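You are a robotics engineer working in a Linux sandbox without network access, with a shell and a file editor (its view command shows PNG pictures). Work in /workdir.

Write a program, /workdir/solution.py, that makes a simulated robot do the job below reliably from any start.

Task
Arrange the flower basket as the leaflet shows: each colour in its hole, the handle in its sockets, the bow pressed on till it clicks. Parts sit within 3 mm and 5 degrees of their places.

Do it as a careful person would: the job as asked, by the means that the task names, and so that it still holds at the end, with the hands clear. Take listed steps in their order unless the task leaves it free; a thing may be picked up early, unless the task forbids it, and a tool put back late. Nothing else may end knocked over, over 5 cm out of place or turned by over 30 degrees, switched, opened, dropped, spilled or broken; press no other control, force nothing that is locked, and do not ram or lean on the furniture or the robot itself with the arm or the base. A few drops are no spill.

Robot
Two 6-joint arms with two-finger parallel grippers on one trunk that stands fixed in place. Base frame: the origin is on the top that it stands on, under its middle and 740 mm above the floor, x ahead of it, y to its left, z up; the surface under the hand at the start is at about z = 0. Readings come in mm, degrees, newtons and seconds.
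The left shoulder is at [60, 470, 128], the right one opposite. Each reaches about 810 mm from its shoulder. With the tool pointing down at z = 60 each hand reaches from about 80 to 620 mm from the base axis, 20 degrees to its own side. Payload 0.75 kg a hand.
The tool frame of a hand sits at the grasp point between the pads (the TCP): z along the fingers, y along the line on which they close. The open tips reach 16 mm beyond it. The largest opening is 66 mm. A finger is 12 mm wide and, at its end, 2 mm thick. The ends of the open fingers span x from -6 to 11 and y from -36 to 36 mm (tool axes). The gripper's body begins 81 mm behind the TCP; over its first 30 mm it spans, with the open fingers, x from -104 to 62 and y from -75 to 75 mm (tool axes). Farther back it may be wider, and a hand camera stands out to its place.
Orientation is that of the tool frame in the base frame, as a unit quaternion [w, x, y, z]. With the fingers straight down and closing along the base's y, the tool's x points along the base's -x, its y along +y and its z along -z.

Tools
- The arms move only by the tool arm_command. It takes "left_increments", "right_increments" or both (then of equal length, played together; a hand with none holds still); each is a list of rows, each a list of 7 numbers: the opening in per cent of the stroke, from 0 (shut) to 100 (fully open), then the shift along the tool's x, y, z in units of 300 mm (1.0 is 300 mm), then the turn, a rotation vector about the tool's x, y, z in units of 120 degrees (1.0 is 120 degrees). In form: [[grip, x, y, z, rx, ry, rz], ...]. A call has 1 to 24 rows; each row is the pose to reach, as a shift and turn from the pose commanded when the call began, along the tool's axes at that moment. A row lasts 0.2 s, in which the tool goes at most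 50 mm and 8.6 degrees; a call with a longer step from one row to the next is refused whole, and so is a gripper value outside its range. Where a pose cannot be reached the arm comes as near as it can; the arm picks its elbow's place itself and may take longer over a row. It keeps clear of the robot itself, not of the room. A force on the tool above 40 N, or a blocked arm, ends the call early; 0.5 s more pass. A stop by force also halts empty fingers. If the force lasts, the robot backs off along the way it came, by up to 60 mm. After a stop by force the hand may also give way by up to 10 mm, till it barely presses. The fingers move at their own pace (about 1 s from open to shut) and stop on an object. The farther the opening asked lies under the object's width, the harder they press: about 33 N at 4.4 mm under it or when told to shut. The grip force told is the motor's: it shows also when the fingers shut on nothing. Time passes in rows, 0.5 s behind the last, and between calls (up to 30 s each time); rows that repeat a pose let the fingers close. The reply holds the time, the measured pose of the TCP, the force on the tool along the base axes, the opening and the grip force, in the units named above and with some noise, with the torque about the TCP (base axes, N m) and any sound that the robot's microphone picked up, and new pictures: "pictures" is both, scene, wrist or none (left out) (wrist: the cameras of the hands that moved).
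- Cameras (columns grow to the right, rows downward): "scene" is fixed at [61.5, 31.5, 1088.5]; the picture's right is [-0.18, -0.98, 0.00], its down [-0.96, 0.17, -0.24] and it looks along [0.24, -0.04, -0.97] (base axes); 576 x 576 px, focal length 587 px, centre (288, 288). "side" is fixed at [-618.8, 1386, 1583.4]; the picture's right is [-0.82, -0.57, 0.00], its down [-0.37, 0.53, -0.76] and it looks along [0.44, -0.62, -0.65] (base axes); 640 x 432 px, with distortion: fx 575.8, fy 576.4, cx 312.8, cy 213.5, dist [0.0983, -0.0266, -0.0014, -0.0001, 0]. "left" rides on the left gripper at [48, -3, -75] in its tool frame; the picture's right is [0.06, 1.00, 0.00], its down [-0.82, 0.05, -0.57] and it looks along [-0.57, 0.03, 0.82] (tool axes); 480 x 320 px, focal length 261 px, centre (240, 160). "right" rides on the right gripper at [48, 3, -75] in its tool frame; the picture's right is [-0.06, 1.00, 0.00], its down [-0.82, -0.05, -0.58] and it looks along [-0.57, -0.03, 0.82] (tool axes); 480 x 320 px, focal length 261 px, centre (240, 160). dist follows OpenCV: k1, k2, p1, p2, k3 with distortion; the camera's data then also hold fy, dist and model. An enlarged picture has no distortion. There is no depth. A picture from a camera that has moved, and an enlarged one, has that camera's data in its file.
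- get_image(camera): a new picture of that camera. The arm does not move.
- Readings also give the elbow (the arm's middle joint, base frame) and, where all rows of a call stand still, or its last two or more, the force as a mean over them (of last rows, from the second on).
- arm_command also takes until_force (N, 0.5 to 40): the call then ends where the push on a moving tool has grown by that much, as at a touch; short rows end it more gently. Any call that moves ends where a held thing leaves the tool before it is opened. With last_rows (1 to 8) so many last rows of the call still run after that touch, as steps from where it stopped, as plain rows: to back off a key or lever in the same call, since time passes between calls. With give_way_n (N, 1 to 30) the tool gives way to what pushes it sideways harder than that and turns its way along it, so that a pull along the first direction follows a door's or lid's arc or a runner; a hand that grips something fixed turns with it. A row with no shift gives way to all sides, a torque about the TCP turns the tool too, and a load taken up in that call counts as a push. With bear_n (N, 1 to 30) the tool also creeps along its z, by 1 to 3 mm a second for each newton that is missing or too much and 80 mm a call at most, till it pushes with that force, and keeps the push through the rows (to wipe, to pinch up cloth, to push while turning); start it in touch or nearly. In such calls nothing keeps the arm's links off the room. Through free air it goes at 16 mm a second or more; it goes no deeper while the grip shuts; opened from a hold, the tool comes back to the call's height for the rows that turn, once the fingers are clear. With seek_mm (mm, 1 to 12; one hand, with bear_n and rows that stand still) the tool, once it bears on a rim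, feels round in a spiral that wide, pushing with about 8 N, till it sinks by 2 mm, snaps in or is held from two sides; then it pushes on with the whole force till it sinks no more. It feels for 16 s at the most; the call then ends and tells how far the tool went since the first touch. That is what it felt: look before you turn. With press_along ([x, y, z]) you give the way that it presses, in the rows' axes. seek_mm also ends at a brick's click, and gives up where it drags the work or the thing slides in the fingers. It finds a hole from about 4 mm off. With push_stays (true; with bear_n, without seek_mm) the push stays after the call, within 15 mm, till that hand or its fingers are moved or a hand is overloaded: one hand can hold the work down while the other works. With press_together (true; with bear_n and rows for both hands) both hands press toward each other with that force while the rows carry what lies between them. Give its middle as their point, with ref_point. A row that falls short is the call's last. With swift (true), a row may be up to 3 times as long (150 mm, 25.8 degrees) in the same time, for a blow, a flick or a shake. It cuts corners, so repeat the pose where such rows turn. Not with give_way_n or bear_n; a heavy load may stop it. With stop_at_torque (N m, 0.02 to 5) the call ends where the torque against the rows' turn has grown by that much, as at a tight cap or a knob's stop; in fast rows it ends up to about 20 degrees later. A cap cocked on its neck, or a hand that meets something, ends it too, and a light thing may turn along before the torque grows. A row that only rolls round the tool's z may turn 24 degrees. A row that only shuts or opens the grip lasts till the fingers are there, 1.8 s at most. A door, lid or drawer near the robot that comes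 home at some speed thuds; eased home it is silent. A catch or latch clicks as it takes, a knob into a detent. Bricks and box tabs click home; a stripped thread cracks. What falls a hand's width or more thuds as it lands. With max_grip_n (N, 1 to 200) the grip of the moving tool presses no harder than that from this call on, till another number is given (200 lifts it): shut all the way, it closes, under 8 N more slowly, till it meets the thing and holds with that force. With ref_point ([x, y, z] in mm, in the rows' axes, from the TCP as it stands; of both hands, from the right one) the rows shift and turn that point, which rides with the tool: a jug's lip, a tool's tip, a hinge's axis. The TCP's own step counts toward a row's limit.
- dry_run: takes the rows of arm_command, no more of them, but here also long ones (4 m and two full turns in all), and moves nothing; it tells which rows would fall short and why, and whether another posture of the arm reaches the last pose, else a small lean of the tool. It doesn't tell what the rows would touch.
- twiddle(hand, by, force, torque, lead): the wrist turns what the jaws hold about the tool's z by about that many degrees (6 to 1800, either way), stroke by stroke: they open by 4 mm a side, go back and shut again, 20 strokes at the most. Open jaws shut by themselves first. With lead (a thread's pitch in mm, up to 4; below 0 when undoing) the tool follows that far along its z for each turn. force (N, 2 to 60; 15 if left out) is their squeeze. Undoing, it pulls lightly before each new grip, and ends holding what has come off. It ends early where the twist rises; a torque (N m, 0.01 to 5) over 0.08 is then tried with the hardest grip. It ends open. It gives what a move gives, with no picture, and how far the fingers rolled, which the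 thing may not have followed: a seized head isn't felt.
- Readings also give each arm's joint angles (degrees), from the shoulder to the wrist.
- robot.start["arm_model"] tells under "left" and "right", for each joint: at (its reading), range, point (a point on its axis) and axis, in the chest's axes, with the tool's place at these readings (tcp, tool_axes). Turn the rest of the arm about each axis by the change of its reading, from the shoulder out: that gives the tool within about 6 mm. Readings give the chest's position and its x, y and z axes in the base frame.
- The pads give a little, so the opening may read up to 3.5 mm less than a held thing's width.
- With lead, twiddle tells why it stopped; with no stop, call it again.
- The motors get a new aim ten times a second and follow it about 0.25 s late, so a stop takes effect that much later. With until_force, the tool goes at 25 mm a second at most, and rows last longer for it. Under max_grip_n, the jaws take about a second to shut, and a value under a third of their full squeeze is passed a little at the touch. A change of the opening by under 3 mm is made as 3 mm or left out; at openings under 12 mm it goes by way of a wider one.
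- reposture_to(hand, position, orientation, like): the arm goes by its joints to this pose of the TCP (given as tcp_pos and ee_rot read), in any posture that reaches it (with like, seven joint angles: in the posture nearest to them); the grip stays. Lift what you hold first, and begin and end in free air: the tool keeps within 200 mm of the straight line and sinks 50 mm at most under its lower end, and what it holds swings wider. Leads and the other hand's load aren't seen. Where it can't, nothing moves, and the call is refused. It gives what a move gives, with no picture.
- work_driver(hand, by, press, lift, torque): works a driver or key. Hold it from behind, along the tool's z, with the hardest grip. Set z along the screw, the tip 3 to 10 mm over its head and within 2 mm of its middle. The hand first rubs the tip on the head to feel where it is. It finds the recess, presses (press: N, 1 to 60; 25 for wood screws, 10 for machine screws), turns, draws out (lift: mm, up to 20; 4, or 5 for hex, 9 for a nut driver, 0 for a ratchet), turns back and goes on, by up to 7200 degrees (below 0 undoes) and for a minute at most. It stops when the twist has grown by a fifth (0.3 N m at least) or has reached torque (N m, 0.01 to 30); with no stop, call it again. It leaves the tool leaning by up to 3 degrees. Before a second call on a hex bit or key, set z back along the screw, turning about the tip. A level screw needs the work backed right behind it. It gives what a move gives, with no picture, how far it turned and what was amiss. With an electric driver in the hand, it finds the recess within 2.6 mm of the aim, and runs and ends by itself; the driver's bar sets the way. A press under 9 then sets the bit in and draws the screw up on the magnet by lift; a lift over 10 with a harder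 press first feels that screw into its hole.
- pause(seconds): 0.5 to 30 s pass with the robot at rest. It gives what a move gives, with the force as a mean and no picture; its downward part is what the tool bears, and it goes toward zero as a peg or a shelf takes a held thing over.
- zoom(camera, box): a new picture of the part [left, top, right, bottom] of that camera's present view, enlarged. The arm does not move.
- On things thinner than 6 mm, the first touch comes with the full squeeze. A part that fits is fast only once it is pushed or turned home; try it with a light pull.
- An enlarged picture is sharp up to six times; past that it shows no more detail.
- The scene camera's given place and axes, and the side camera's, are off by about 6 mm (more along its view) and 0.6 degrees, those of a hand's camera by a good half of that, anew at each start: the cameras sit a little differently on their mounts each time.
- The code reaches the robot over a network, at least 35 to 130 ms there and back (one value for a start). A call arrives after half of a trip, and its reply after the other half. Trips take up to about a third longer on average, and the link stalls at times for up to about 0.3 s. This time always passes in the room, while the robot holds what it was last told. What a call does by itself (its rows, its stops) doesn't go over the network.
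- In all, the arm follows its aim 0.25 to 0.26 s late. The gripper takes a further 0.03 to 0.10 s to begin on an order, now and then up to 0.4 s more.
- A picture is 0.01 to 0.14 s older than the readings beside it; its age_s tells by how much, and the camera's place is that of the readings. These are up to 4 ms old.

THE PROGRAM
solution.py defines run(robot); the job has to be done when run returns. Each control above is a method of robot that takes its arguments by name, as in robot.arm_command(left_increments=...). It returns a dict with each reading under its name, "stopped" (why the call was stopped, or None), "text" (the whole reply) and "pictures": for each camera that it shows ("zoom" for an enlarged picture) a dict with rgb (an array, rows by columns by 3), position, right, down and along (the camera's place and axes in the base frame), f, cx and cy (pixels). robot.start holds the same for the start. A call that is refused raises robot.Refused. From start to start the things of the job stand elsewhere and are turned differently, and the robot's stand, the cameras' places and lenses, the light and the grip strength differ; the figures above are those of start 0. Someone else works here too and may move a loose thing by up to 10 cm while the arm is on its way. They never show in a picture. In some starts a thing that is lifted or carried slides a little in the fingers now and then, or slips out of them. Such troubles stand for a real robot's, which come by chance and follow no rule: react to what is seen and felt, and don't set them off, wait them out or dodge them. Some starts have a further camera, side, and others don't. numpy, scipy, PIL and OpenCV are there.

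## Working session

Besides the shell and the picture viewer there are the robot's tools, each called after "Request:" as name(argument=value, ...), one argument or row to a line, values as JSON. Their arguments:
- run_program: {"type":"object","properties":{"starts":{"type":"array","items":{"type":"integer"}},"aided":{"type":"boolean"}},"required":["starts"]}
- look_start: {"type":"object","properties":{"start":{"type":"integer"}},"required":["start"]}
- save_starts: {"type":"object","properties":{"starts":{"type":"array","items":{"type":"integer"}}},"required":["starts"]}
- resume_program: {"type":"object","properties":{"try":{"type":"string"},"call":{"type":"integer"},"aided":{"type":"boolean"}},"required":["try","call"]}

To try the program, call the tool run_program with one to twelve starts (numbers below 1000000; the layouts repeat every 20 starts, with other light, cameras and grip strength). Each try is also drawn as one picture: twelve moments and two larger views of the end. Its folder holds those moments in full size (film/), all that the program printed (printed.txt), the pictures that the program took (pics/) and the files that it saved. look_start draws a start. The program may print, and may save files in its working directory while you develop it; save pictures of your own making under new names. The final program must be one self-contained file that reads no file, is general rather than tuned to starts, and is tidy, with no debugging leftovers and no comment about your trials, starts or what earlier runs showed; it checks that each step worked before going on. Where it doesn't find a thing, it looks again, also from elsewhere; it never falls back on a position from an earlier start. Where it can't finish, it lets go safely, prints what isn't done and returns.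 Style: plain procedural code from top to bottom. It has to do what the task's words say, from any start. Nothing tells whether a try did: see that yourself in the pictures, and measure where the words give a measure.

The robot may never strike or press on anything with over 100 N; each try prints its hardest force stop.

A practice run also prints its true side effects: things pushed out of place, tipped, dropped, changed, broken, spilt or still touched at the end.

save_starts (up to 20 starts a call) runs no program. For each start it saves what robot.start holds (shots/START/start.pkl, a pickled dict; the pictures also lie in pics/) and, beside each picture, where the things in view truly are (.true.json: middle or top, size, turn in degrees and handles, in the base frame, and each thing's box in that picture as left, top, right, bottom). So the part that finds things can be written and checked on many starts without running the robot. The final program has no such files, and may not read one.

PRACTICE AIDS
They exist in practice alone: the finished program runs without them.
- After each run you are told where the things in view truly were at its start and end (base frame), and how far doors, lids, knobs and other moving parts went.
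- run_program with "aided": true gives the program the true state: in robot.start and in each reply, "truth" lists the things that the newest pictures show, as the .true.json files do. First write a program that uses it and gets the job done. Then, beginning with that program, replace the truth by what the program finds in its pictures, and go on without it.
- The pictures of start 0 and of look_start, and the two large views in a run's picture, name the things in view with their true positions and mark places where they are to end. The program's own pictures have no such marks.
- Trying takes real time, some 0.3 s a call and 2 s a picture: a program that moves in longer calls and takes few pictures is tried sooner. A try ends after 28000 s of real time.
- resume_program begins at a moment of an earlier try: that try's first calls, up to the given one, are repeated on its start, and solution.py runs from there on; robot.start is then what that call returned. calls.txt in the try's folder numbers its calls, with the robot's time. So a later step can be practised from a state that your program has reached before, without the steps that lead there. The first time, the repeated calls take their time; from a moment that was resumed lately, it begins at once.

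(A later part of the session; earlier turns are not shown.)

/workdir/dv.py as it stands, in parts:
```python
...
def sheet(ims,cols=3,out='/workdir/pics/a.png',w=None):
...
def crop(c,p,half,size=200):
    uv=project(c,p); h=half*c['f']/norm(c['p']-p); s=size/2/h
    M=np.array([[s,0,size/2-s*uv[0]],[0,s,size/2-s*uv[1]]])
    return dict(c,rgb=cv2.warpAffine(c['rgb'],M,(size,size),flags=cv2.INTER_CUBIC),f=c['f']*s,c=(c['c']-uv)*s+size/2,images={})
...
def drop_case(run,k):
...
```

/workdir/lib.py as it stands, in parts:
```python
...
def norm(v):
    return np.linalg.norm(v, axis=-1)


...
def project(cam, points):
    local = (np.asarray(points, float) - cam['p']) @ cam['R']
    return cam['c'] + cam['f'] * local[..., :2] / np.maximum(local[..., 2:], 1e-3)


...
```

```bash
cd /workdir && cat src/p2_shapes.py
```

```text
# ---------------------------------------------------------------- the parts

# The holes of the stem block as the leaflet fills them: the near row from the left, then the far row.
HOLES = {'red': (-16, 48), 'yellow': (-16, 16), 'blue': (-16, -16), 'pink': (-16, -48),
         'white': (16, 48), 'purple': (16, 16), 'green': (16, -16), 'orange': (16, -48)}
ANCHOR = dict({name: 'block' for name in HOLES}, block='basket', handle='basket', bow='handle')
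STEM = {name: 61.5 if x < 0 else 89.5 for name, (x, _) in HOLES.items()}
RACK_HOLES = [np.array([75.0, s * y, 38]) for s in (1, -1) for y in (165, 220, 275, 330)]
HOLE_DEPTH = 28.0
LINER_Z = 44.5
BLOCK_RISE = 18.5
SPAN, LEG, PIN, STUD_FOOT, STUD_TOP = 76.0, 139.0, 18.5, 5.0, 14.5
STAND = np.array([-35.0, -250, 29.5])
ARCH = [(0, -0.9), (20, -1.8), (34.6, -6), (44.1, -11), (53.7, -19.7), (60.6, -29.3), (68.6, -48.6), (72.9, -68.5), (75.6, -95), (SPAN, -131)]
SLOPE = about(1, -54.4)


def box(middle, half, R=np.eye(3), radius=0.0):
    """A solid: a box, padded by radius."""
    return np.array(middle, float), R, np.array(half, float), radius


def rod(a, b, radius):
    a, b = np.array(a, float), np.array(b, float)
    return box((a + b) / 2, [0, 0, norm(b - a) / 2], tool_axes(b - a, [0.6, 0.64, 0.48]), radius)


def edge(a, b, step=6.0, radius=0.0):
    """Outline points (place, tangent, radius, facing). Seen from above, the thing lies to their right."""
    a, b = np.array(a, float), np.array(b, float)
    count = max(1, round(norm(b - a) / step))
    return [[*(a + (b - a) * (i + 0.5) / count), *unit(b - a), radius, 0, 0, 0] for i in range(count)]


def tube(a, b, radius, step=6.0):
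    return edge(a, b, step, radius) + edge(b, a, step, radius)


def rim(middle, radius, count, hole=False):
    spokes = about(2, np.arange(count) * 360 / count)
    return [[*(middle + radius * R[:, 0]), *(R[:, 1] if hole else -R[:, 1]), 0, 0, 0, 0] for R in spokes]


def ball(middle, radius, count, facing=(0, 0, 0)):
    i = np.arange(count) + 0.5
    height = 1 - 2 * i / count
    ways = np.column_stack([np.sqrt(1 - height ** 2) * np.cos(2.4 * i), np.sqrt(1 - height ** 2) * np.sin(2.4 * i), height])
    return [[*middle, *way, radius, *facing] for way in ways]


def loop(corners, step):
    return [point for a, b in zip(corners, corners[1:] + corners[:1]) for point in edge(a, b, step)]


def creases(corners):
    """Outline points on the edges of a convex body. They face between the two faces that meet there."""
    hull = ConvexHull(corners)
    points = []
    for i, k in itertools.product(range(len(hull.simplices)), range(3)):
        first, second = hull.equations[[i, hull.neighbors[i, k]], :3]
        if i < hull.neighbors[i, k] and first @ second < 0.999:
            facing = (first + second) / (1 + first @ second)
            points += [[*point[:7], *facing] for point in edge(*corners[np.delete(hull.simplices[i], k)], 5)]
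    return points


def oblong(x, y):
    return [(x, y, 0), (x, -y, 0), (-x, -y, 0), (-x, y, 0)]


def flower_shape(name):
    """From the middle of the head, with the stem along -z."""
    tip = -STEM[name]
    stem = tube([0, 0, -14], [0, 0, -24], 4.45, 3) + tube([0, 0, -29], [0, 0, tip + 3], 2.3, 3)
    return {'solids': [box([0, 0, 0], [0, 0, 0], radius=11.5), rod([0, 0, -12], [0, 0, -22], 4.8), rod([0, 0, -24], [0, 0, tip + 2.5], 2.5)],
            'outline': [(name, 0.8, ball([0, 0, 0], 11.2, 30)), ('stem', 0.15, stem + ball([0, 0, tip + 1.6], 1.6, 20, -Z))]}


def block_shape():
    """From the middle of its top, long along y."""
    holes = [point for x, y in HOLES.values() for point in rim(np.array([x, y, 0]), 2.8, 8, hole=True)]
    return {'solids': [box([0, 0, -18], [28, 65, 18])], 'outline': [('block', 0.15, holes), ('block', 0.3, loop(oblong(28, 65), 9))]}


def basket_shape():
    """From the middle of its liner's top, long along y."""
    t = np.radians(np.arange(0, 361, 22.5))
    wall = np.column_stack([51 * np.cbrt(np.cos(t)) * abs(np.cos(t)) ** 0.2, 92 * np.cbrt(np.sin(t)) * abs(np.sin(t)) ** 0.2, 0 * t - 13])
    walls = [box((a + b) / 2, [0, 21, norm(b - a) / 2], tool_axes(b - a, Z), 4.5) for a, b in zip(wall, wall[1:])]
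    sockets = [point for s in (1, -1) for point in rim(s * SPAN * Y, 3.1, 14, hole=True)]
    return {'solids': walls + [box([0, 0, -20], [42, 80, 20])],
            'outline': [('liner', 0.3, sockets), ('liner', 0.4, loop(oblong(28.7, 65.7)[::-1], 9))]}


def handle_shape():
    """From the middle of the cane at its top, spanning along y."""
    spans = [([0, s * a[0], a[1]], [0, s * b[0], b[1]]) for s in (1, -1) for a, b in zip(ARCH, ARCH[1:])]
    solids = [rod(a, b, 5) for a, b in spans] + [rod([0, 0, 0], [0, 0, STUD_TOP - 2.5], 2.5)]
    ends = tube([0, 0, STUD_FOOT + 1], [0, 0, STUD_TOP - 1], 2.5, 2) + ball([0, 0, STUD_TOP - 2], 2.2, 12, Z)
    for y in (SPAN, -SPAN):
        solids += [rod([0, y, -128], [0, y, 4 - LEG], 5.5), rod([0, y, -LEG], [0, y, 3 - LEG - PIN], 3)]
        ends += tube([0, y, 7 - LEG], [0, y, -LEG], 5.7, 2.5) + tube([0, y, -LEG - 2], [0, y, 2 - LEG - PIN], 2.8, 2)
        ends += ball([0, y, 2 - LEG - PIN], 2.1, 16, -Z)
    cane = [point for a, b in spans for point in tube(a, b, 4.85, 8)]
    return {'solids': solids, 'outline': [('handle', 0.5, cane), ('handle', 0.15, ends)]}


def bow_shape():
    """From the middle of the knot's underside, with the loops along y."""
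    t = np.radians(np.arange(0, 360, 22.5))
    out = (1 - np.cos(t)) / 2
    knot = np.vstack([np.column_stack([7.2 * np.cos(t), 7.2 * np.sin(t), z + 0 * t]) for z in (0, 14)])
    ribbon = np.vstack([np.column_stack([s * (3.9 + 6.9 * out), 4 + 24.8 * out, 8.6 + 9.2 * np.sin(t) * out ** 0.4]) for s in (1, -1)])
    solids, loops = [box([0, 0, 8], [2, 2, 3], radius=5)], []
    for s in (1, -1):
        solids += [box([0, s * 13, 8], [1, 3, 1], radius=5), box([0, s * 23, 8], [7, 3, 3], radius=3.5)]
        loops += [point for point in creases(ribbon * [1, s, 1]) if abs(point[1]) > 8]
    return {'solids': solids, 'outline': [('bow', 0.25, loops), ('bow', 0.2, creases(knot))]}


def leaflet_shape():
    """From the middle of its foot."""
    left, right, up = np.array([0, 210, 2]), np.array([0, -210, 2]), 110 * SLOPE[:, 0]
    return {'solids': [box(SLOPE @ [160, 0, -30], [160, 212, 30], SLOPE, 4)],
            'outline': [('white', 1.0, edge(right, left, 14)), ('white', 1.0, edge(left, left + up, 8) + edge(right + up, right, 8))]}


SHAPE = {name: flower_shape(name) for name in HOLES}
SHAPE.update(block=block_shape(), basket=basket_shape(), handle=handle_shape(), bow=bow_shape(), leaflet=leaflet_shape())
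FLOOR = [box([0, 0, -50], [2000, 2000, 50]), box([0, 0, 0], [*BOARD_HALF, BOARD_Z])]
RACKS = [box([75, s * 247.5, 19], [15, 100, 19]) for s in (1, -1)] + [box(STAND * [1, 1, 0.5], [15, 92, STAND[2] / 2])]
WALLS = [box([0, -790, 0], [2000, 100, 2000]), box([490, 0, 0], [100, 2000, 2000])]

# A finger's section at each depth: z, least and most x, inner and outer face from the opening.
FINGER = np.array([[16.5, -1.5, 8, 0, 1.5], [0, -8, 11.5, 1.5, 9], [-20, -16, 15.5, 3.5, 19], [-38, -23, 21, 5.5, 27],
                   [-55, -29, 29, 7.5, 29], [-74, -21, 21, 8, 29]])
GRIPPER_BODY = ([[x, y, -91, 22] for x in (-18, 8) for y in range(-63, 64, 18)]
                + [[x, y, z, 28] for x, z in ((-78, -118), (-92, -110)) for y in (-6, 6)]
                + [[50, 0, -84, 17], [33, 0, -86, 12], [-52, 0, -122, 22], [-3, 0, -120, 42], [0, 0, -160, 46], [0, 0, -200, 44]])


def finger_points(opening):
    """Points on the two fingers, in the tool frame."""
    points = []
    for z in (16.5, 12, 7, 1, -6, -14, -23, -33, -44, -55, -68):
        x0, x1, inner, outer = [np.interp(-z, -FINGER[:, 0], column) for column in FINGER.T[1:]]
        points += [[x, opening / 2 + y, z] for x in np.linspace(x0, x1, 3 if z > -10 else 4) for y in (inner, outer)]
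    return np.array([points, np.array(points) * [1, -1, 1]])


def placed(solids, p, R):
    return [(p + R @ middle, R @ axes, half, radius) for middle, axes, half, radius in solids]


def as_spheres(solids):
    spheres = []
    for middle, R, half, radius in solids:
        steps = [np.linspace(-h, h, int(np.ceil(2 * h / (16 if half.min() > 10 else 9))) + 1) for h in half]
        spheres += [[*(middle + R @ point), radius] for point in itertools.product(*steps)]
    return np.array(spheres)


def where(name):
    """The pose of a thing, held or not."""
    for arm in ARMS:
        if ARM[arm]['load'] and ARM[arm]['load'][0] == name:
            p, R = pose(arm)
            return p + R @ ARM[arm]['load'][1], R @ ARM[arm]['load'][2]
    return THING[name]['p'], THING[name]['R']


# ---------------------------------------------------------------- keeping clear

def arm_spheres(arm, q, opening, load=None):
    """Middles and radii of spheres that cover the arm, and what it holds, at each of the joint readings."""
    fingers = finger_points(opening).reshape(-1, 3)
    spheres = [np.column_stack([fingers, 0 * fingers[:, 0]]), GRIPPER_BODY]
    if load:
        spheres.append(as_spheres(placed(SHAPE[load[0]]['solids'], load[1], load[2])))
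    spheres = np.vstack(spheres)
    p, R, P, A = true_chain(arm, np.atleast_2d(q))
    shoulder, elbow, wrist = P[:, 0], P[:, 2], P[:, 3]
    knee = elbow - 0.04 * (elbow - shoulder) - 0.19 * np.cross(A[:, 1], elbow - shoulder)
    links = [knee + t * (shoulder - knee) for t in (0, 0.15, 0.3)] + [elbow + t * (wrist - elbow) for t in np.arange(0, 0.9, 0.14)]
    middles = np.concatenate([p[:, None] + spheres[:, :3] @ np.swapaxes(R, 1, 2), np.stack(links, 1)], 1)
    return middles, np.r_[spheres[:, 3], np.full(len(links), 42.0)]


def arm_solids(arm, q=None, extra=0.0):
    p, R, P, _ = true_chain(arm, ARM[arm]['q'] if q is None else q)
    hand = [box([-5, 0, -90], [28, 72, 13], radius=5), rod([-80, 0, -116], [-90, 0, -112], 30), rod([-80, 0, -120], [48, 0, -86], 15),
            rod([0, 0, -120], [0, 0, -200], 42)]
    for y in (ARM[arm]['width'] / 2, -ARM[arm]['width'] / 2):
        out = np.sign(y)
        hand += [rod([3, y + out, 13], [2, y + 5 * out, -2], 4.5), rod([2, y + 6 * out, -6], [0, y + 12 * out, -25], 10),
                 box([0, y + 18 * out, -52], [16, 1, 16], radius=11)]
    solids = placed(hand, p, R) + [rod(P[0], P[2], 40), rod(P[2], P[3], 38)]
    return [(middle, axes, half, radius + extra) for middle, axes, half, radius in solids]


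def obstacles(but=()):
    """The solids of the fixtures and of all things, without the floor and the arms."""
    solids = RACKS + WALLS + [rod(STATE['pole'], STATE['pole'] + 1000 * Z, 28), rod(STATE['pole'], STATE['pole'] + 30 * Z, 58)]
    for arm in ARMS:
        foot = ARM[arm]['base'][0] * [1, 1, 0]
        solids += [rod(foot, foot + 100 * Z, 112), box(foot, [70, 70, 0], radius=80)]
    for name in THING:
        if name not in but:
            solids += placed(SHAPE[name]['solids'], *where(name))
    return solids


def clearance(middles, radii, solids, enough=30.0):
    """The least gap between each set of spheres and the solids, if it is under enough."""
    gaps = np.full(len(middles), enough)
    if not len(middles):
        return gaps
    radii = np.broadcast_to(radii, middles.shape[1:2])
    low, high = middles.min(0) - radii[:, None], middles.max(0) + radii[:, None]
    for middle, R, half, radius in solids:
        size = abs(R) @ half + radius + enough
        near = np.all((high > middle - size) & (low < middle + size), 1)
        if near.any():
            beyond = abs((middles[:, near] - middle) @ R) - half
            gap = np.sqrt((np.maximum(beyond, 0) ** 2).sum(-1)) + np.minimum(beyond.max(-1), 0) - radii[near]
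            gaps = np.minimum(gaps, gap.min(1) - radius)
    return gaps


def in_sight(eyes, points, solids):
    """The gap that each line from an eye to a point leaves to the solids; its last few millimetres do not count."""
    eyes, points = np.broadcast_arrays(np.atleast_2d(eyes), np.atleast_2d(points))
    steps = 3 + np.arange(1, 44) ** 1.55
    way = unit(eyes - points)[:, None] * np.minimum(steps, norm(eyes - points)[:, None] - 25)[..., None]
    return clearance(points[:, None] + way, 0.0, solids, 10.0)
```

```bash
cd /workdir && cat src/p0_base.py src/p1_motion.py
```

```text
"""Arranges the flower basket as its leaflet shows.

All places are in the board frame: millimetres from the middle of the parts board, at table height.
The grid printed on the board calibrates the scene camera and both arms.
"""
import itertools

import cv2
import numpy as np
from scipy.sparse.csgraph import dijkstra
from scipy.spatial import ConvexHull
from scipy.spatial.transform import Rotation

ARMS = ('left', 'right')
SIDE = {'left': 1, 'right': -1}
OTHER = {'left': 'right', 'right': 'left'}
X, Y, Z = np.eye(3)
BOARD_Z = 6.0
BOARD_HALF = (150.0, 400.0)

STATE = {}
ARM = {}
THING = {}


class Trouble(Exception):
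    """A step did not work."""


# ---------------------------------------------------------------- geometry

def unit(v):
    v = np.asarray(v, float)
    return v / np.maximum(np.linalg.norm(v, axis=-1, keepdims=True), 1e-9)


def norm(v):
    return np.linalg.norm(v, axis=-1)


def turn(v):
    """Rotation matrix of a rotation vector in degrees."""
    return Rotation.from_rotvec(np.radians(v)).as_matrix()


def turn_of(R):
    return np.degrees(Rotation.from_matrix(R).as_rotvec())


def about(axis, deg):
    """Rotation matrices about the x (0), y (1) or z (2) axis."""
    c, s = np.cos(np.radians(deg)), np.sin(np.radians(deg))
    R = np.zeros(np.shape(deg) + (3, 3))
    i, j = (axis + 1) % 3, (axis + 2) % 3
    R[..., axis, axis] = 1
    R[..., i, i] = R[..., j, j] = c
    R[..., j, i], R[..., i, j] = s, -s
    return R


def angle(a, b):
    return np.degrees(np.arccos(np.clip((unit(a) * unit(b)).sum(-1), -1, 1)))


def swing(a, b):
    """The shortest rotation that takes direction a to direction b."""
    return turn(unit(np.cross(a, b)) * angle(a, b))


def tool_axes(z, y):
    """Tool orientation with the fingers along z, closing as nearly along y as can be."""
    z = unit(z)
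    x = unit(np.cross(y, z))
    return np.stack([x, np.cross(z, x), z], -1)


def pointing(heading, lean):
    """Tool pointing down, with its hand camera looking along heading, leant that way by lean."""
    return about(2, heading) @ about(1, 180.0 - np.asarray(lean))


def from_quat(q):
    return Rotation.from_quat([q[1], q[2], q[3], q[0]]).as_matrix()


def to_quat(R):
    return np.roll(Rotation.from_matrix(R).as_quat(), 1).tolist()


# ---------------------------------------------------------------- arm kinematics

UPPER, FORE, HAND = 305.85, 300.0, 199.75
BEND = 11.227
Q_LOW = np.array([-150.0, -85, 27, -150, 14, -168])
Q_HIGH = np.array([150.0, 62, 165, 150, 119, 168])
# Errors of an arm: joint zeros, camera place and turn, base place and turn, sag under weight.
ERROR_SIZE = np.array([1, 1, 1, 3, 3, 3, 3.5, 3.5, 3.5, .4, .4, .4, 20, 20, 3, .3, .3, 1.5, .08, .15, .4])


def chain(q):
    """Tool pose, joint points and joint axes, from the shoulder, for joint angles q."""
    q = np.asarray(q, float)
    A = about(2, q[..., 0])
    elbow = (A @ about(1, q[..., 1] + BEND))[..., 2] * UPPER
    B = A @ about(1, q[..., 1] + q[..., 2] - 90)
    wrist = elbow + B[..., 0] * FORE
    C = B @ about(0, q[..., 3])
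    R = C @ about(1, q[..., 4]) @ about(0, q[..., 5]) @ about(1, 90.0)
    points = np.stack([0 * elbow, 0 * elbow, elbow, wrist, wrist, wrist], -2)
    axes = np.stack([A[..., 2], A[..., 1], A[..., 1], B[..., 0], C[..., 1], R[..., 2]], -2)
    return wrist + R[..., 2] * HAND, R, points, axes


def solve_chain(p, R):
    w = p - R[..., 2] * HAND
    d = norm(w)
    at_shoulder = np.arccos(np.clip((UPPER ** 2 + d ** 2 - FORE ** 2) / (2 * UPPER * d), -1, 1))
    at_elbow = np.arccos(np.clip((UPPER ** 2 + FORE ** 2 - d ** 2) / (2 * UPPER * FORE), -1, 1))
    q0 = np.degrees(np.arctan2(w[..., 1], w[..., 0]))
    q1 = np.degrees(np.arctan2(norm(w[..., :2]), w[..., 2]) - at_shoulder) - BEND
    q2 = 180 - np.degrees(at_elbow) + BEND
    M = np.swapaxes(about(2, q0) @ about(1, q1 + q2 - 90), -1, -2) @ R @ about(1, -90.0)
    wrist = [np.arctan2(M[..., 1, 0], -M[..., 2, 0]), np.arccos(np.clip(M[..., 0, 0], -1, 1)),
             np.arctan2(M[..., 0, 1], M[..., 0, 2])]
    return np.stack([q0, q1, q2, *np.degrees(wrist)], -1)


def within_limits(q):
    return np.all((q > Q_LOW) & (q < Q_HIGH), -1)


def weight_torque(q):
    _, R, P, A = chain(q)
    masses = [(P[..., 2, :] / 2, 0.8, 2), ((P[..., 2, :] + P[..., 3, :]) / 2, 0.7, 3),
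              (P[..., 3, :] + 90 * R[..., 2] - 10 * R[..., 0], 0.7, 6)]
    torque = np.zeros(np.shape(q))
    for centre, mass, joints in masses:
        torque[..., :joints] += (np.cross(centre[..., None, :] - P, -mass * Z) * A).sum(-1)[..., :joints]
    return torque / 100


def joint_error(arm, q):
    e = ARM[arm]['error']
    return e[:6] + weight_torque(q) * [0, e[18], e[19], e[20], e[20], 0]


def true_chain(arm, q):
    """As chain, in the board frame and with the arm's calibrated errors."""
    e = ARM[arm]['error']
    p, R, P, A = chain(q + joint_error(arm, q))
    B = turn(e[15:18]) @ ARM[arm]['base'][1]
    base = ARM[arm]['base'][0] + e[12:15]
    return p @ B.T + base, B @ R, P @ B.T + base, A @ B.T


def joints_for(arm, p, R):
    """The joint readings at which the tool truly has this pose."""
    e = ARM[arm]['error']
    B = turn(e[15:18]) @ ARM[arm]['base'][1]
    q = solve_chain((p - ARM[arm]['base'][0] - e[12:15]) @ B, B.T @ R)
    return q - joint_error(arm, q - e[:6])


def pose(arm):
    return true_chain(arm, ARM[arm]['q'])[:2]


def read_joints(arm, reply):
    """Joint angles that agree best with all the readings."""
    s = SIDE[arm]
    told = np.array(reply[arm + '_joint angles'])[[0, 1, 3, 4, 5, 6]] * [-s, 1, 1, -s, 1, -s]
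    p, R, P, A = chain(told)
    shoulder = ARM[arm]['shoulder']
    to_tool = np.radians(np.cross(A, p - P)).T
    to_elbow = np.radians(np.cross(A, P[2] - P)).T * [1, 1, 0, 0, 0, 0]
    M = np.vstack([to_tool / 0.1, A.T / 0.06, to_elbow / 0.15, np.eye(6) / 0.05])
    b = np.r_[(reply[arm + '_tcp_pos'] - shoulder - p) / 0.1, turn_of(from_quat(reply[arm + '_ee_rot']) @ R.T) / 0.06,
              (reply[arm + '_elbow'] - shoulder - P[2]) / 0.15, np.zeros(6)]
    return told + np.linalg.lstsq(M, b, rcond=None)[0]


# ---------------------------------------------------------------- moving

STROKE = 66.0
SAG = np.array([0, 0.165, 0.2, 0.6, 0.2, 0])
FRICTION = np.array([0.3, 0.42, 0.5, 0.22, 0.15, 0.3])
COMPLIANCE = np.array([1.4, 0.3, 0.42, 5.0, 2.0, 5.0])
FRICTION_BY_LOAD = np.array([0, 0.05, 0, 0, 0, 0])


def call(name, **arguments):
    reply = getattr(STATE['robot'], name)(**arguments)
    take_readings(reply)
    return reply


def take_readings(reply):
    for arm in ARMS:
        if reply.get(arm + '_tcp_pos') is not None:
            ARM[arm].update(q=read_joints(arm, reply), width=reply[arm + '_grip_width'],
                            force=np.array(reply[arm + '_force']))


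def start_arms(robot):
    STATE.update(robot=robot, clicked=False)
    start = robot.start
    for arm in ARMS:
        shoulder = np.array(start['arm_model'][arm]['point'][1]) + [0, 0, round(start['chest position'][2])]
        R = from_quat(start[arm + '_ee_rot'])
        cam = camera(start['pictures'][arm])
        ARM[arm] = {'shoulder': shoulder, 'base': (shoulder, np.eye(3)), 'error': np.zeros(len(ERROR_SIZE)),
                    'mount': (R.T @ (cam['p'] - start[arm + '_tcp_pos']), R.T @ cam['R']), 'lens': (cam['f'], cam['c']),
                    'views': [], 'slack': np.zeros((2, 6)), 'opening': STROKE, 'load': None, 'way_back': None, 'blocked': [], 'clicked': False}
    take_readings(start)


def friction(q):
    return FRICTION + FRICTION_BY_LOAD * abs(weight_torque(q))


def lead(arm, q, way):
    """How far the soft joints' command must lie beyond q for them to arrive there, moving that way."""
    slack = ARM[arm]['slack']
    learnt = slack[0] * (1 - way) / 2 + slack[1] * (1 + way) / 2
    return -SAG * weight_torque(q) + way * friction(q) + learnt


def reset_aim(arm, q=None):
    """Gives the arm an absolute command, so that its commanded pose is known."""
    q = ARM[arm]['q'] if q is None else q
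    aim = q + lead(arm, q, 0)
    p, R = chain(aim)[:2]
    call('reposture_to', hand=arm, position=(p + ARM[arm]['shoulder']).tolist(), orientation=to_quat(R))
    ARM[arm].update(aim=aim, aim_lost=False, pull=np.zeros(6))


def send(arm, aims, **options):
    """Plays commanded joint angles as rows. True if nothing stopped them."""
    state = ARM[arm]
    for first in range(0, len(aims), 24):
        part = np.array(aims[first:first + 24])
        p0, R0 = chain(state['aim'])[:2]
        p, R = chain(part)[:2]
        grip = np.full((len(part), 1), 100 * state['opening'] / STROKE)
        rows = np.hstack([grip, (p - p0) @ R0 / 300, turn_of(R0.T @ R) / 120])
        reply = call('arm_command', **{arm + '_increments': rows.tolist()}, **options)
        state['clicked'] |= any('snap' in text or 'click' in text for text in reply['text'].splitlines() if 'heard' in text)
        for aim in part:
            state.update(aim=aim, pull=np.clip(state['pull'] + (aim - state['aim']) / friction(aim), -1, 1))
        stopped = reply['stopped'] or 'out of reach' in reply['text']
        if stopped:
            state.update(aim=state['q'] + lead(arm, state['q'], 0), aim_lost=True, pull=np.zeros(6))
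        if state['load'] and state['width'] < 0.5 * state['held_width']:
            name, state['load'] = state['load'][0], None
            del THING[name]
            raise Trouble('the ' + name + ' slipped out of the fingers')
        if stopped:
            return False
    return True


def follow(arm, path, learn=True):
    """Follows joint readings, one a row, making up for sag and friction."""
    state = ARM[arm]
    path = np.vstack([state['q'], path])
    index = np.arange(1, len(path))
    span = path[np.minimum(index + 1, len(path) - 1)] - path[np.maximum(index - 2, 0)]
    way = np.tanh(span / 0.04)
    aims = [state['aim']]
    for aim in path[1:] + lead(arm, path[1:], way):
        (p0, p1), (R0, R1) = chain([aims[-1], aim])[:2]
        steps = int(max(norm(p1 - p0) / 46, norm(turn_of(R0.T @ R1)) / 8.2, abs(aim - aims[-1]).max() / 12)) + 1
        aims += list(np.linspace(aims[-1], aim, steps + 1)[1:])
    if not send(arm, aims[1:]):
        state['blocked'] += [state['q'] + 0.5 * unit(path[-1] - state['q'])] * (not state['way_back'])
        raise Trouble('the ' + arm + ' arm was stopped on its way')
    if learn:
        miss = np.clip(path[-1] - state['q'], -0.4, 0.4) * 0.35 * (abs(way[-1]) > 0.7)
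        state['slack'] = np.clip(state['slack'] + miss * [way[-1] < 0, way[-1] > 0], -0.6, 0.6)


def eased(count):
    """Fractions of a way in count full steps, with shorter ones at its end."""
    steps = np.ones(int(np.ceil(count)) or 1)
    if count > 1.5:
        steps = np.r_[0.6, steps[1:], 0.45, 0.2]
    return np.cumsum(steps) / steps.sum()


def line(arm, p, R, step, learn=True):
    """Moves the tool along a straight line, by step millimetres a row."""
    p0, R0 = pose(arm)
    spin = turn_of(R0.T @ R)
    t = eased(max(norm(p - p0) / step, norm(spin) / 5))[:, None]
    path = joints_for(arm, p0 + t * (p - p0), R0 @ turn(t * spin))
    if np.any(path < Q_LOW - 6) or np.any(path > Q_HIGH + 6):
        raise Trouble('a straight move lies out of reach')
    follow(arm, path, learn)


def nudge(arm, points, shifts, spin, lever):
    """A small step that shifts these points, which ride with the tool, and turns the tool; a degree counts as lever millimetres.

    A joint that turns back has to cross its dead zone, which is inexact, so such joints are spared where possible.
    """
    state = ARM[arm]
    tool, T, P, A = true_chain(arm, state['q'])
    weights = np.array([1, 1, 0.7]) / np.sqrt(len(points))
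    M = np.vstack([np.radians(np.cross(A, tool + T @ point - P)).T * weights[:, None] for point in points] + [lever * A.T])
    b = np.r_[(shifts * weights).ravel(), lever * spin]
    choices = []
    for used in map(np.array, itertools.product((0.0, 1.0), repeat=6)):
        step = used * np.linalg.solve((M * used).T @ (M * used) + 0.1 * np.eye(6), (M * used).T @ b)
        crossing = used * (np.sign(step) - state['pull'])
        cost = norm(M @ step - b) ** 2 + 0.1 * step @ step + norm(0.05 * crossing * norm(M.T)) ** 2
        choices.append((cost, step + 0.8 * crossing * friction(state['q'])))
    step = min(choices, key=lambda choice: choice[0])[1]
    if not send(arm, [state['aim'] + step / max(1, abs(step).max() / 2.5)]):
        raise Trouble('the ' + arm + ' arm was stopped on its way')


def home_in(arm, p, R, points, way, step, within=None):
    """Comes down the way to a pose in small steps, then, if within is given, brings the points that near their places."""
    steps, lever = None, max(0.7, norm(points).max() / 100)
    for count in itertools.count():
        tool, T = pose(arm)
        miss, spin = tool + points @ T.T - p - points @ R.T, turn_of(R @ T.T)
        height = miss.mean(0) @ way
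        steps = steps or max(1, int(height / step + 0.7))
        error = max(norm(miss * [1, 1, 0.5]).max(), norm(spin) * lever / 2)
        if count >= steps and (not within or count >= steps + 5 or error < within * (1 + 0.12 * (count - steps))):
            note('home_in', count - steps, miss.ravel(), -spin)
            return
        down = np.clip(height / max(steps - count, 1.3 if within else 1), -step, 1.3 * step)
        nudge(arm, points, 0.65 * (height * way - miss) - down * way, 0.55 * spin, lever)


def press(arm, point, travel):
    """Pushes straight down with this point of the tool, ever harder, till a click is heard or the point has sunk this far."""
    state = ARM[arm]
    tool, T, P, A = true_chain(arm, state['q'])
    per_newton = COMPLIANCE * np.cross(A, P - tool - T @ point)[:, 2] / 1000
    rest, first = state['aim'], state['force'][2]
    for force in range(4, 50, 3):
        if state['clicked'] or tool[2] - pose(arm)[0][2] > travel or state['force'][2] > min(first + 30, 34):
            break
        if not send(arm, [rest + force * per_newton]):
            return
        note('press', force, pose(arm)[0] - tool, turn_of(pose(arm)[1] @ T.T), state['force'], state['width'])
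    send(arm, np.linspace(state['aim'], rest, 7)[1:])


def set_opening(arm, width, **options):
    ARM[arm]['opening'] = float(np.clip(width, 0, STROKE))
    send(arm, [ARM[arm]['aim']], **options)


def sweep(arm, waypoints, gaps_at=None):
    """Moves by the joints through the waypoints, slowly where the gaps to other things are small."""
    corners = np.vstack([ARM[arm]['q'], waypoints])
    dense = np.vstack([np.linspace(a, b, 50) for a, b in zip(corners, corners[1:])])
    p, R = chain(dense)[:2]
    cost = np.maximum(norm(np.diff(p, axis=0)) / 36, norm(turn_of(np.swapaxes(R[:-1], 1, 2) @ R[1:])) / 7)
    cost = np.maximum(cost, abs(np.diff(dense, axis=0)).max(1) / 9)
    if gaps_at:
        cost /= np.clip(gaps_at(dense[1:]) / 28, 0.15, 1)
    cost = np.r_[0, np.cumsum(cost + 1e-9)]
    t = eased(cost[-1]) * cost[-1]
    follow(arm, np.column_stack([np.interp(t, cost, column) for column in dense.T]))
```

```bash
cd /workdir && cat dv.py && cat e14.py && cat both.sh && ls runs | tail -30
```

```text
from lib import *
import glob, json
from PIL import Image
def loadcam(f):
    c=pickle.load(open(f,'rb')); c['rgb']=np.ascontiguousarray(cv2.imdecode(c['rgb'],1)[...,::-1]); return c
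def cam_of(run,n): return loadcam(glob.glob(f'/workdir/runs/{run}*/cams/%04d.pkl'%n)[0])
def cams(run): return [loadcam(f) for f in sorted(glob.glob(f'/workdir/runs/{run}*/cams/*.pkl'))]
def ck(run,name): restore(None,glob.glob(f'/workdir/runs/{run}*/ck_{name}.pkl')[0][9:])
def scaled(c,s):
    return dict(c,rgb=cv2.resize(c['rgb'],None,fx=s,fy=s,interpolation=cv2.INTER_CUBIC if s>1 else cv2.INTER_AREA),f=c['f']*s,c=(c['c']+.5)*s-.5)
def dots(c,P,col=(255,0,0),r=2):
    for u in np.reshape(project(c,P),(-1,2)):
        if abs(u).max()<5000: cv2.circle(c['rgb'],(int(u[0]*16),int(u[1]*16)),int(r*16),col,-1,cv2.LINE_AA,4)
    return c
def poly(c,P,col=(255,0,0),closed=False):
    cv2.polylines(c['rgb'],[np.clip(project(c,P)*16,-1e6,1e6).astype(np.int32)],closed,col,1,cv2.LINE_AA,4); return c
def label(im,t):
    cv2.putText(im,str(t),(3,14),0,.5,(0,0,0),3);cv2.putText(im,str(t),(3,14),0,.5,(255,255,0),1); return im
def sheet(ims,cols=3,out='/workdir/pics/a.png',w=None):
    ims=[label(i['rgb'].copy(),'%s %s'%(i.get('id',''),i.get('tag',''))) if isinstance(i,dict) else i for i in ims]
    if w: ims=[cv2.resize(i,(w,int(i.shape[0]*w/i.shape[1])),interpolation=cv2.INTER_AREA) for i in ims]
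    w=max(i.shape[1] for i in ims); rows=[]
    for k in range(0,len(ims),cols):
        h=max(i.shape[0] for i in ims[k:k+cols]); R=np.zeros((h,w*cols,3),np.uint8)
        for j,i in enumerate(ims[k:k+cols]): R[:i.shape[0],j*w:j*w+i.shape[1]]=i
        rows.append(R)
    Image.fromarray(np.vstack(rows)).save(out)
def rect(c,o,u,v,ur,vr,s=4,grid=10):
    U,V=np.meshgrid(np.arange(ur[0],ur[1],1/s),np.arange(vr[0],vr[1],1/s))
    P=o+U[...,None]*u+V[...,None]*v
    uv=project(c,P).astype(np.float32)
    im=cv2.remap(c['rgb'],uv,None,cv2.INTER_CUBIC)
    if grid:
        ov=im.copy()
        for a in range(int(np.ceil(ur[0]/grid))*grid,int(ur[1]),grid):
            x=int(round((a-ur[0])*s)); cv2.line(ov,(x,0),(x,im.shape[0]),(255,0,0) if a==0 else (0,200,255),1)
            if a%(2*grid)==0: cv2.putText(im,str(a),(x+1,10),0,.35,(255,0,255),1); cv2.putText(ov,str(a),(x+1,10),0,.35,(255,0,255),1)
        for a in range(int(np.ceil(vr[0]/grid))*grid,int(vr[1]),grid):
            y=int(round((a-vr[0])*s)); cv2.line(ov,(0,y),(im.shape[1],y),(255,0,0) if a==0 else (0,200,255),1)
            if a%(2*grid)==0: cv2.putText(im,str(a),(0,y-1),0,.35,(255,0,255),1); cv2.putText(ov,str(a),(0,y-1),0,.35,(255,0,255),1)
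        im=cv2.addWeighted(im,.6,ov,.4,0)
    return im
def base_run(s): return '012_start%d/'%s if s in (1,4,5,10,17) else ('010' if s<10 else '011')+'_start%d/'%s
def load_start(s):
    STATE.clear(); r=base_run(s); restore(None,'runs/'+r+'ck_cal.pkl')
    cs=[loadcam(f) for f in sorted(glob.glob('/workdir/runs/'+r+'cams/*.pkl'))]
    out=[]
    for c in cs:
        if c['name']=='scene': out.append(dict(c,p=STATE['scene']['p'],R=STATE['scene']['R']))
        elif c['f']<300: out.append(dict(c,**{k:v for k,v in hand_camera(c['name'],c['q']).items() if k in('p','R','tool')}))
    return out
def truth_of(s):
    T={}
    for f in glob.glob(f'/workdir/shots/{s}/pics/*.true.json'):
        for t in json.load(open(f))['things']: T[t['name']]=t
    o=np.array(T['grey parts board']['centre'])*[1,1,0]
    out={}
    for n,t in T.items():
        k=n.split()[0] if 'bunch' in n else n.split()[-1]
        out[k]=dict(c=np.array(t['centre'])-o,yaw=t['yaw'],tilt=t['tilt'],L=t['size'][2])
        if 'bunch' in n:
            a=np.radians(t['yaw']-90); b=np.radians(t['tilt']); up=np.array([np.sin(b)*np.cos(a),np.sin(b)*np.sin(a),np.cos(b)])
            if (s,k) in ((1,'red'),(7,'pink'),(14,'pink')): up[:2]*=-1
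            if (s,k)==(15,'pink'): up=unit([.6,.02,-.8])
            if (s,k)==(15,'yellow'): up=unit([.52,-.1,-.85])
            out[k].update(up=up,head=out[k]['c']+up*(t['size'][2]/2-12.5))
    return out
def load_scene(s):
    cs=load_start(s)
    for c in cs: c['arms']={a:park_joints(a) for a in ARMS}
    THING.clear()
    if 'neutral' in STATE and 'grey' not in STATE: return cs
    STATE['neutral']={'scene':tints(STATE['grey'])+[.08,.02]}
    for a in ARMS:
        B=[]
        for c in cs:
            if c['name']==a:
                uv,w=grid_points(c,0); B.append(sample(cv2.medianBlur(c['rgb'],9),uv[sample(finger_mask(c),uv)==0]) if len(uv) else np.zeros((0,3)))
        STATE['neutral'][a]=np.median(tints(np.vstack(B)),0)+[.08,.02]
    THING.clear()
    return cs
def draw(c,name,p,R,col=(255,0,255),r=1):
    for colour,_,pts in SHAPE[name]['outline']:
        P,N,ok=silhouette(pts,(c['p']-p)@R); dots(c,p+P[ok]@R.T,col,r)
    return c
def crop(c,p,half,size=200):
    uv=project(c,p); h=half*c['f']/norm(c['p']-p); s=size/2/h
    M=np.array([[s,0,size/2-s*uv[0]],[0,s,size/2-s*uv[1]]])
    return dict(c,rgb=cv2.warpAffine(c['rgb'],M,(size,size),flags=cv2.INTER_CUBIC),f=c['f']*s,c=(c['c']-uv)*s+size/2,images={})
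def set_truth(s):
    T=truth_of(s); THING.clear()
    for a in ARMS: ARM[a]['q']=park_joints(a); ARM[a]['width']=66
    for n in HOLES: THING[n]={'p':T[n]['head'],'R':tool_axes(T[n]['up'],[.1,.9,0])}
    Rz=lambda t:about(2,t['yaw']-90.)
    THING['block']={'p':T['block']['c']+18*Z,'R':Rz(T['block'])}
    THING['bow']={'p':T['bow']['c']-(8-2*(T['bow']['tilt']>5))*Z,'R':Rz(T['bow'])}
    THING['basket']={'p':LINER_Z*Z,'R':np.eye(3)}
    THING['handle']={'p':STAND+LEG*Z,'R':np.eye(3)}
    l=T.get('leaflet'); THING['leaflet']={'p':(l['c']-[95,0,0])*[1,1,0],'R':about(2,l['yaw']+90.)} if l else {'p':np.array([175.,0,0]),'R':np.eye(3)}
    for n in THING: THING[n].update(fitted=n=='basket',views=[])
    return T
ORDER=['block',*HOLES,'handle','bow']
def show(run,first=0,last=9999,cols=4,w=400,zoomed=False,ids=None):
    ims=[]
    for f in sorted(glob.glob(f'/workdir/runs/{run}*/cams/*.pkl')):
        n=int(f[-8:-4])
        if (n in ids) if ids else first<=n<=last:
            c=loadcam(f)
            if zoomed and c['f']<300: continue
            g=f.replace('/cams/','/fits/')
            if os.path.exists(g):
                for name,p,R,cp in pickle.load(open(g,'rb')): draw(dict(c,p=cp),name,p,R,r=1.0)
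            ims.append(c)
    sheet(ims,cols,w=w)
def moves(run):
    out=[]
    with open(glob.glob(f'/workdir/runs/{run}*/moves.pkl')[0],'rb') as f:
        while True:
            try: out.append(pickle.load(f))
            except EOFError: return out
def drop_case(run,k):
    ck(run,'drop%d'%k)
    l=[x for x in open(glob.glob(f'/workdir/runs/{run}/log.txt')[0]) if 'LANDED %d'%k in x][0]
    n=int(l[1:].split()[0]); t=eval(l[l.index('(['):]); name=l.split()[4]; s=int(run.split('start')[1])%20
    o=np.array({2:[295,5,0],12:[295,5,0],6:[345,-45,0],16:[345,-45,0],19:[345,-95,0]}.get(s,[345,5,0]))
    cs=[c for c in (loadcam(f) for f in sorted(glob.glob(f'/workdir/runs/{run}/cams/*.pkl')) if n-7<int(f[-8:-4])<=DEV['n']) if c['tag']=='drop%d'%k]
    for c in cs: c['images']={}
    return name,(np.array(t[0])-o,t[1],t[2]),cs[:6],[replaced(c) for c in cs[7:]]


_goal_of = goal_of
def goal_of(name):
    return (np.array([0, 0, 190.0]), np.eye(3)) if name == 'bow' else _goal_of(name)


def run(robot):
    start_arms(robot)
    DEV['limit'] = 1500
    random = np.random.default_rng(int(abs(robot.start['left_tcp_pos'][0] * 977 + robot.start['right_tcp_pos'][1] * 131)))
    clear_the_view()
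    calibrate_scene()
    pictures = []
    for arm in ARMS:
        pictures += calibrate_arm(arm)
        sweep(arm, [park_joints(arm)])
    look_round(pictures)
    done, k = set(), 0
    for name in ['bow'] * 3 + ['block'] * 2 + ['handle']:
        if name in done or name not in THING:
            continue
        try:
            inspect(name)
            _, arm, grip, at, ready = plan_pick(name)
            DEV['drop'] = int(random.integers(6, 42))
            pick(name, arm, grip, at)
            score, p, R = best_fit(arm)
            travel(arm, joints_for(arm, *tool_for(ARM[arm]['load'][1:], p + RISE[name] * Z, R)))
            DEV['drop'] = 0
            set_opening(arm, 0)
        except Trouble as trouble:
            note('TROUBLE', trouble)
        recover()
        for arm in ARMS:
            park(arm)
        k += 1
        DEV['tag'] = 'drop%d' % k
        tiles = [look_closely('scene', corners_of([x, y, 10], [150, 185, 0]), 0) for x in (-180, 100) for y in (-335, 0, 335)]
        look('scene')
        t = true_of(name)
        note('LANDED', k, name, t and (t['centre'], t['yaw'], t['tilt']))
        print(k, name, t and (t['centre'], t['yaw'], t['tilt']))
        pictures = overview() if name == 'handle' or not t or t['tilt'] > 15 else []
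        DEV['tag'] = ''
        checkpoint('drop%d' % k)
        if not t or t['tilt'] > 15:
            done.add(name)
        elif name != 'handle':
            find(name, tiles, pictures)
export OMP_NUM_THREADS=1 OPENBLAS_NUM_THREADS=1
python3 $1 0 1 2 3 4 5 6 7 8 9 > o1.txt 2>&1 & python3 $1 10 11 12 13 14 15 16 17 18 19 > o2.txt 2>&1; wait; cat o1.txt o2.txt
[ -n "$2" ] && python3 -c "
from dv import *
sheet([np.array(Image.open(f'pics/a{k}.png')) for k in (0,10)],1)"
028_start32
028_start33
028_start34
028_start35
028_start36
028_start37
028_start38
028_start39
028_start40
028_start43
028_start45
028_start46
029_start52
029_start53
029_start54
029_start55
029_start56
029_start57
029_start58
029_start59
029_start60
030_start0
030_start1
030_start2
030_start3
030_start4
030_start5
030_start6
030_start7
030_start8
```

```bash
cd /workdir && grep -h LANDED runs/030_start*/log.txt | wc -l; for s in 0 1 2 3 4 5 6 7 8; do echo "start $s"; grep -h "LANDED\|DROP" runs/030_start$s/log.txt | cut -c1-130; done
cat > t43.py <<'E'
from dv import *
cases=[('030_start0',1),('030_start3',3),('030_start5',1),('030_start7',2),('030_start8',1),('030_start4',2),('030_start0',2),('030_start3',4),('030_start7',3),('030_start3',5),('030_start5',4),('030_start2',6)]
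ims=[]
for run,k in cases:
    name,(c,yaw,tilt),tiles,hands=drop_case(run,k)
    t=max(tiles,key=lambda t:-norm(project(t,c)-np.array(t['rgb'].shape[1::-1])/2))
    im=crop(t,c,45 if name=='bow' else 120,300); im['id']=run[4:]+' k%d'%k; im['tag']='%s %d'%(name,tilt)
    ims.append(im)
sheet(ims,4)
E
python3 t43.py
```

```text
34
start 0
[125 147s] DROP bow [-149.23  -73.06  108.32]
[134 153s] LANDED 1 bow ([183.0, -57.0, 11.0], 129.0, 171)
[198 248s] DROP block [ -1.59   0.59 105.96]
[207 254s] LANDED 2 block ([347.0, 5.0, 54.0], 90.0, 19)
[269 349s] DROP handle [ -34.98 -250.26  191.49]
[279 356s] LANDED 3 handle ([310.0, -245.0, 97.0], -90.0, 0)
start 1
start 2
[128 170s] DROP bow [ -1.54   0.2  222.12]
[137 176s] LANDED 1 bow ([301.0, 3.0, 36.0], -94.0, 0)
[146 176s] LANDED 2 bow ([301.0, 3.0, 36.0], -94.0, 0)
[155 176s] LANDED 3 bow ([301.0, 3.0, 36.0], -94.0, 0)
[175 210s] DROP block [-60.27 263.4   66.45]
[185 216s] LANDED 4 block ([232.0, 268.0, 24.0], -77.0, 0)
[207 248s] DROP block [ -0.47   0.12 105.75]
[216 254s] LANDED 5 block ([292.0, 6.0, 62.0], -90.0, 9)
[238 288s] DROP handle [ -0.77  -0.35 239.97]
[247 294s] LANDED 6 handle ([294.0, -2.0, 125.0], -89.0, 5)
start 3
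[120 150s] DROP bow [ -85.04 -208.94   38.95]
[130 159s] LANDED 1 bow ([261.0, -204.0, 14.0], -164.0, 0)
[151 188s] DROP bow [ -83.56 -210.56   37.71]
[162 199s] LANDED 2 bow ([262.0, -205.0, 14.0], -164.0, 0)
[185 232s] DROP bow [ -80.98 -205.6    49.06]
[195 240s] LANDED 3 bow ([266.0, -236.0, 14.0], -177.0, 180)
[259 336s] DROP block [  1.55   1.18 105.84]
[268 342s] LANDED 4 block ([344.0, 5.0, 54.0], -90.0, 19)
[333 442s] DROP handle [ -1.53  -0.23 238.6 ]
[342 448s] LANDED 5 handle ([436.0, 6.0, 41.0], -91.0, 117)
start 4
[115 151s] DROP bow [-120.41 -230.74   35.07]
[126 159s] LANDED 1 bow ([225.0, -227.0, 14.0], 148.0, 0)
[148 193s] DROP bow [-76.84 -28.36 258.85]
[157 198s] LANDED 2 bow ([273.0, -19.0, 14.0], -88.0, 0)
start 5
[147 158s] DROP bow [-238.1   -98.23   71.52]
[156 164s] LANDED 1 bow ([154.0, -11.0, 8.0], 34.0, 180)
[221 264s] DROP block [ -0.91   1.21 102.99]
[230 269s] LANDED 2 block ([345.0, 5.0, 46.0], 90.0, 0)
[257 308s] DROP block [ -1.16   1.87 100.97]
[266 314s] LANDED 3 block ([345.0, 5.0, 46.0], 90.0, 0)
[286 346s] DROP handle [ -2.72  -0.41 238.66]
[295 352s] LANDED 4 handle ([445.0, 8.0, 37.0], -79.0, 114)
start 6
[117 146s] DROP bow [  0.35   0.01 222.08]
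[126 152s] LANDED 1 bow ([350.0, -48.0, 36.0], -89.0, 0)
[135 152s] LANDED 2 bow ([350.0, -48.0, 36.0], -89.0, 0)
[144 152s] LANDED 3 bow ([350.0, -48.0, 36.0], -89.0, 0)
[166 186s] DROP block [-39.51 312.93  71.85]
[177 195s] LANDED 4 block ([305.0, 268.0, 24.0], 20.0, 0)
[200 228s] DROP block [-24.46 253.16 143.03]
[209 233s] LANDED 5 block ([330.0, 193.0, 24.0], 71.0, 0)
[229 260s] DROP handle [ -34.89 -250.56  216.63]
[239 266s] LANDED 6 handle ([310.0, -295.0, 97.0], -90.0, 0)
start 7
[114 140s] DROP bow [-191.35 -236.16   35.1 ]
[123 146s] LANDED 1 bow ([153.0, -218.0, 8.0], -114.0, 0)
[145 174s] DROP bow [-156.71 -108.68  101.83]
[154 179s] LANDED 2 bow ([178.0, -62.0, 11.0], -120.0, 45)
[219 278s] DROP block [ -0.49  -0.2  103.87]
[228 283s] LANDED 3 block ([346.0, 5.0, 54.0], 89.0, 20)
[291 378s] DROP handle [  0.18   2.22 238.34]
[300 385s] LANDED 4 handle ([345.0, 5.0, 113.0], -90.0, 0)
start 8
[130 154s] DROP bow [-33.08 -26.9  207.64]
[139 160s] LANDED 1 bow ([360.0, -30.0, 39.0], -80.0, 88)
[203 255s] DROP block [-55.35 208.69 155.6 ]
[212 259s] LANDED 2 block ([290.0, 213.0, 24.0], 160.0, 0)
[232 286s] DROP block [-55.56 207.65  59.14]
[242 294s] LANDED 3 block ([289.0, 212.0, 24.0], 160.0, 0)
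[263 325s] DROP handle [ -34.52 -248.14  224.95]
[272 331s] LANDED 4 handle ([311.0, -245.0, 97.0], -90.0, 0)
```

View /workdir/pics/a.png

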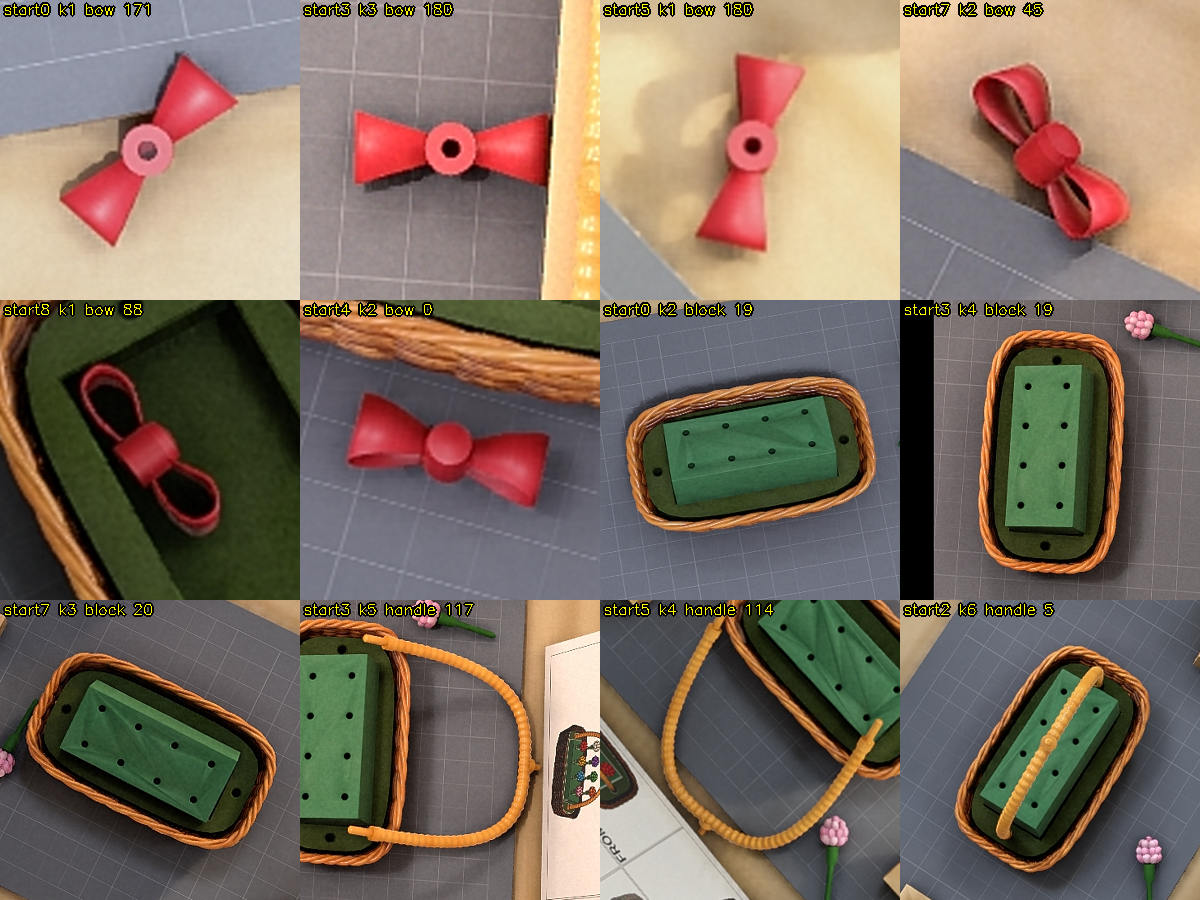

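```bash
cd /workdir && grep -H "slipped\|shifted in\|not seen in" runs/0[012]*/log.txt | grep -v "^runs/030" | cut -c1-140; echo; for r in 020 021 022 023 024 025 026 027 029; do echo -n "$r: "; for d in runs/${r}_start*; do [ -f $d/log.txt ] && echo -n "${d##*start}($(grep -c '\] width' $d/log.txt)) "; done; echo; done
```

```text
runs/025_start20/log.txt:[210 248s] TROUBLE the red slipped out of the fingers
runs/025_start20/log.txt:[545 710s] TROUBLE the pink slipped out of the fingers
runs/025_start20/log.txt:[755 986s] TROUBLE the purple has shifted in the fingers
runs/025_start24/log.txt:[441 578s] TROUBLE the pink slipped out of the fingers
runs/027_start20/log.txt:[429 563s] TROUBLE the block slipped out of the fingers
runs/029_start52/log.txt:[505 683s] TROUBLE the blue slipped out of the fingers
runs/029_start55/log.txt:[359 471s] TROUBLE the red slipped out of the fingers

020: 2(1) 5(3) 8(2) 
021: 13(3) 2(5) 5(4) 8(5) 
022: 
023: 1(5) 12(3) 13(3) 2(4) 5(6) 8(4) 
024: 
025: 20(12) 21(14) 23(6) 24(14) 25(15) 27(18) 29(13) 30(15) 
026: 20(0) 24(3) 
027: 20(8) 22(14) 24(14) 26(14) 28(14) 31(13) 
029: 52(18) 53(13) 54(13) 55(16) 56(14) 57(14) 58(14) 59(16) 60(13) 
```

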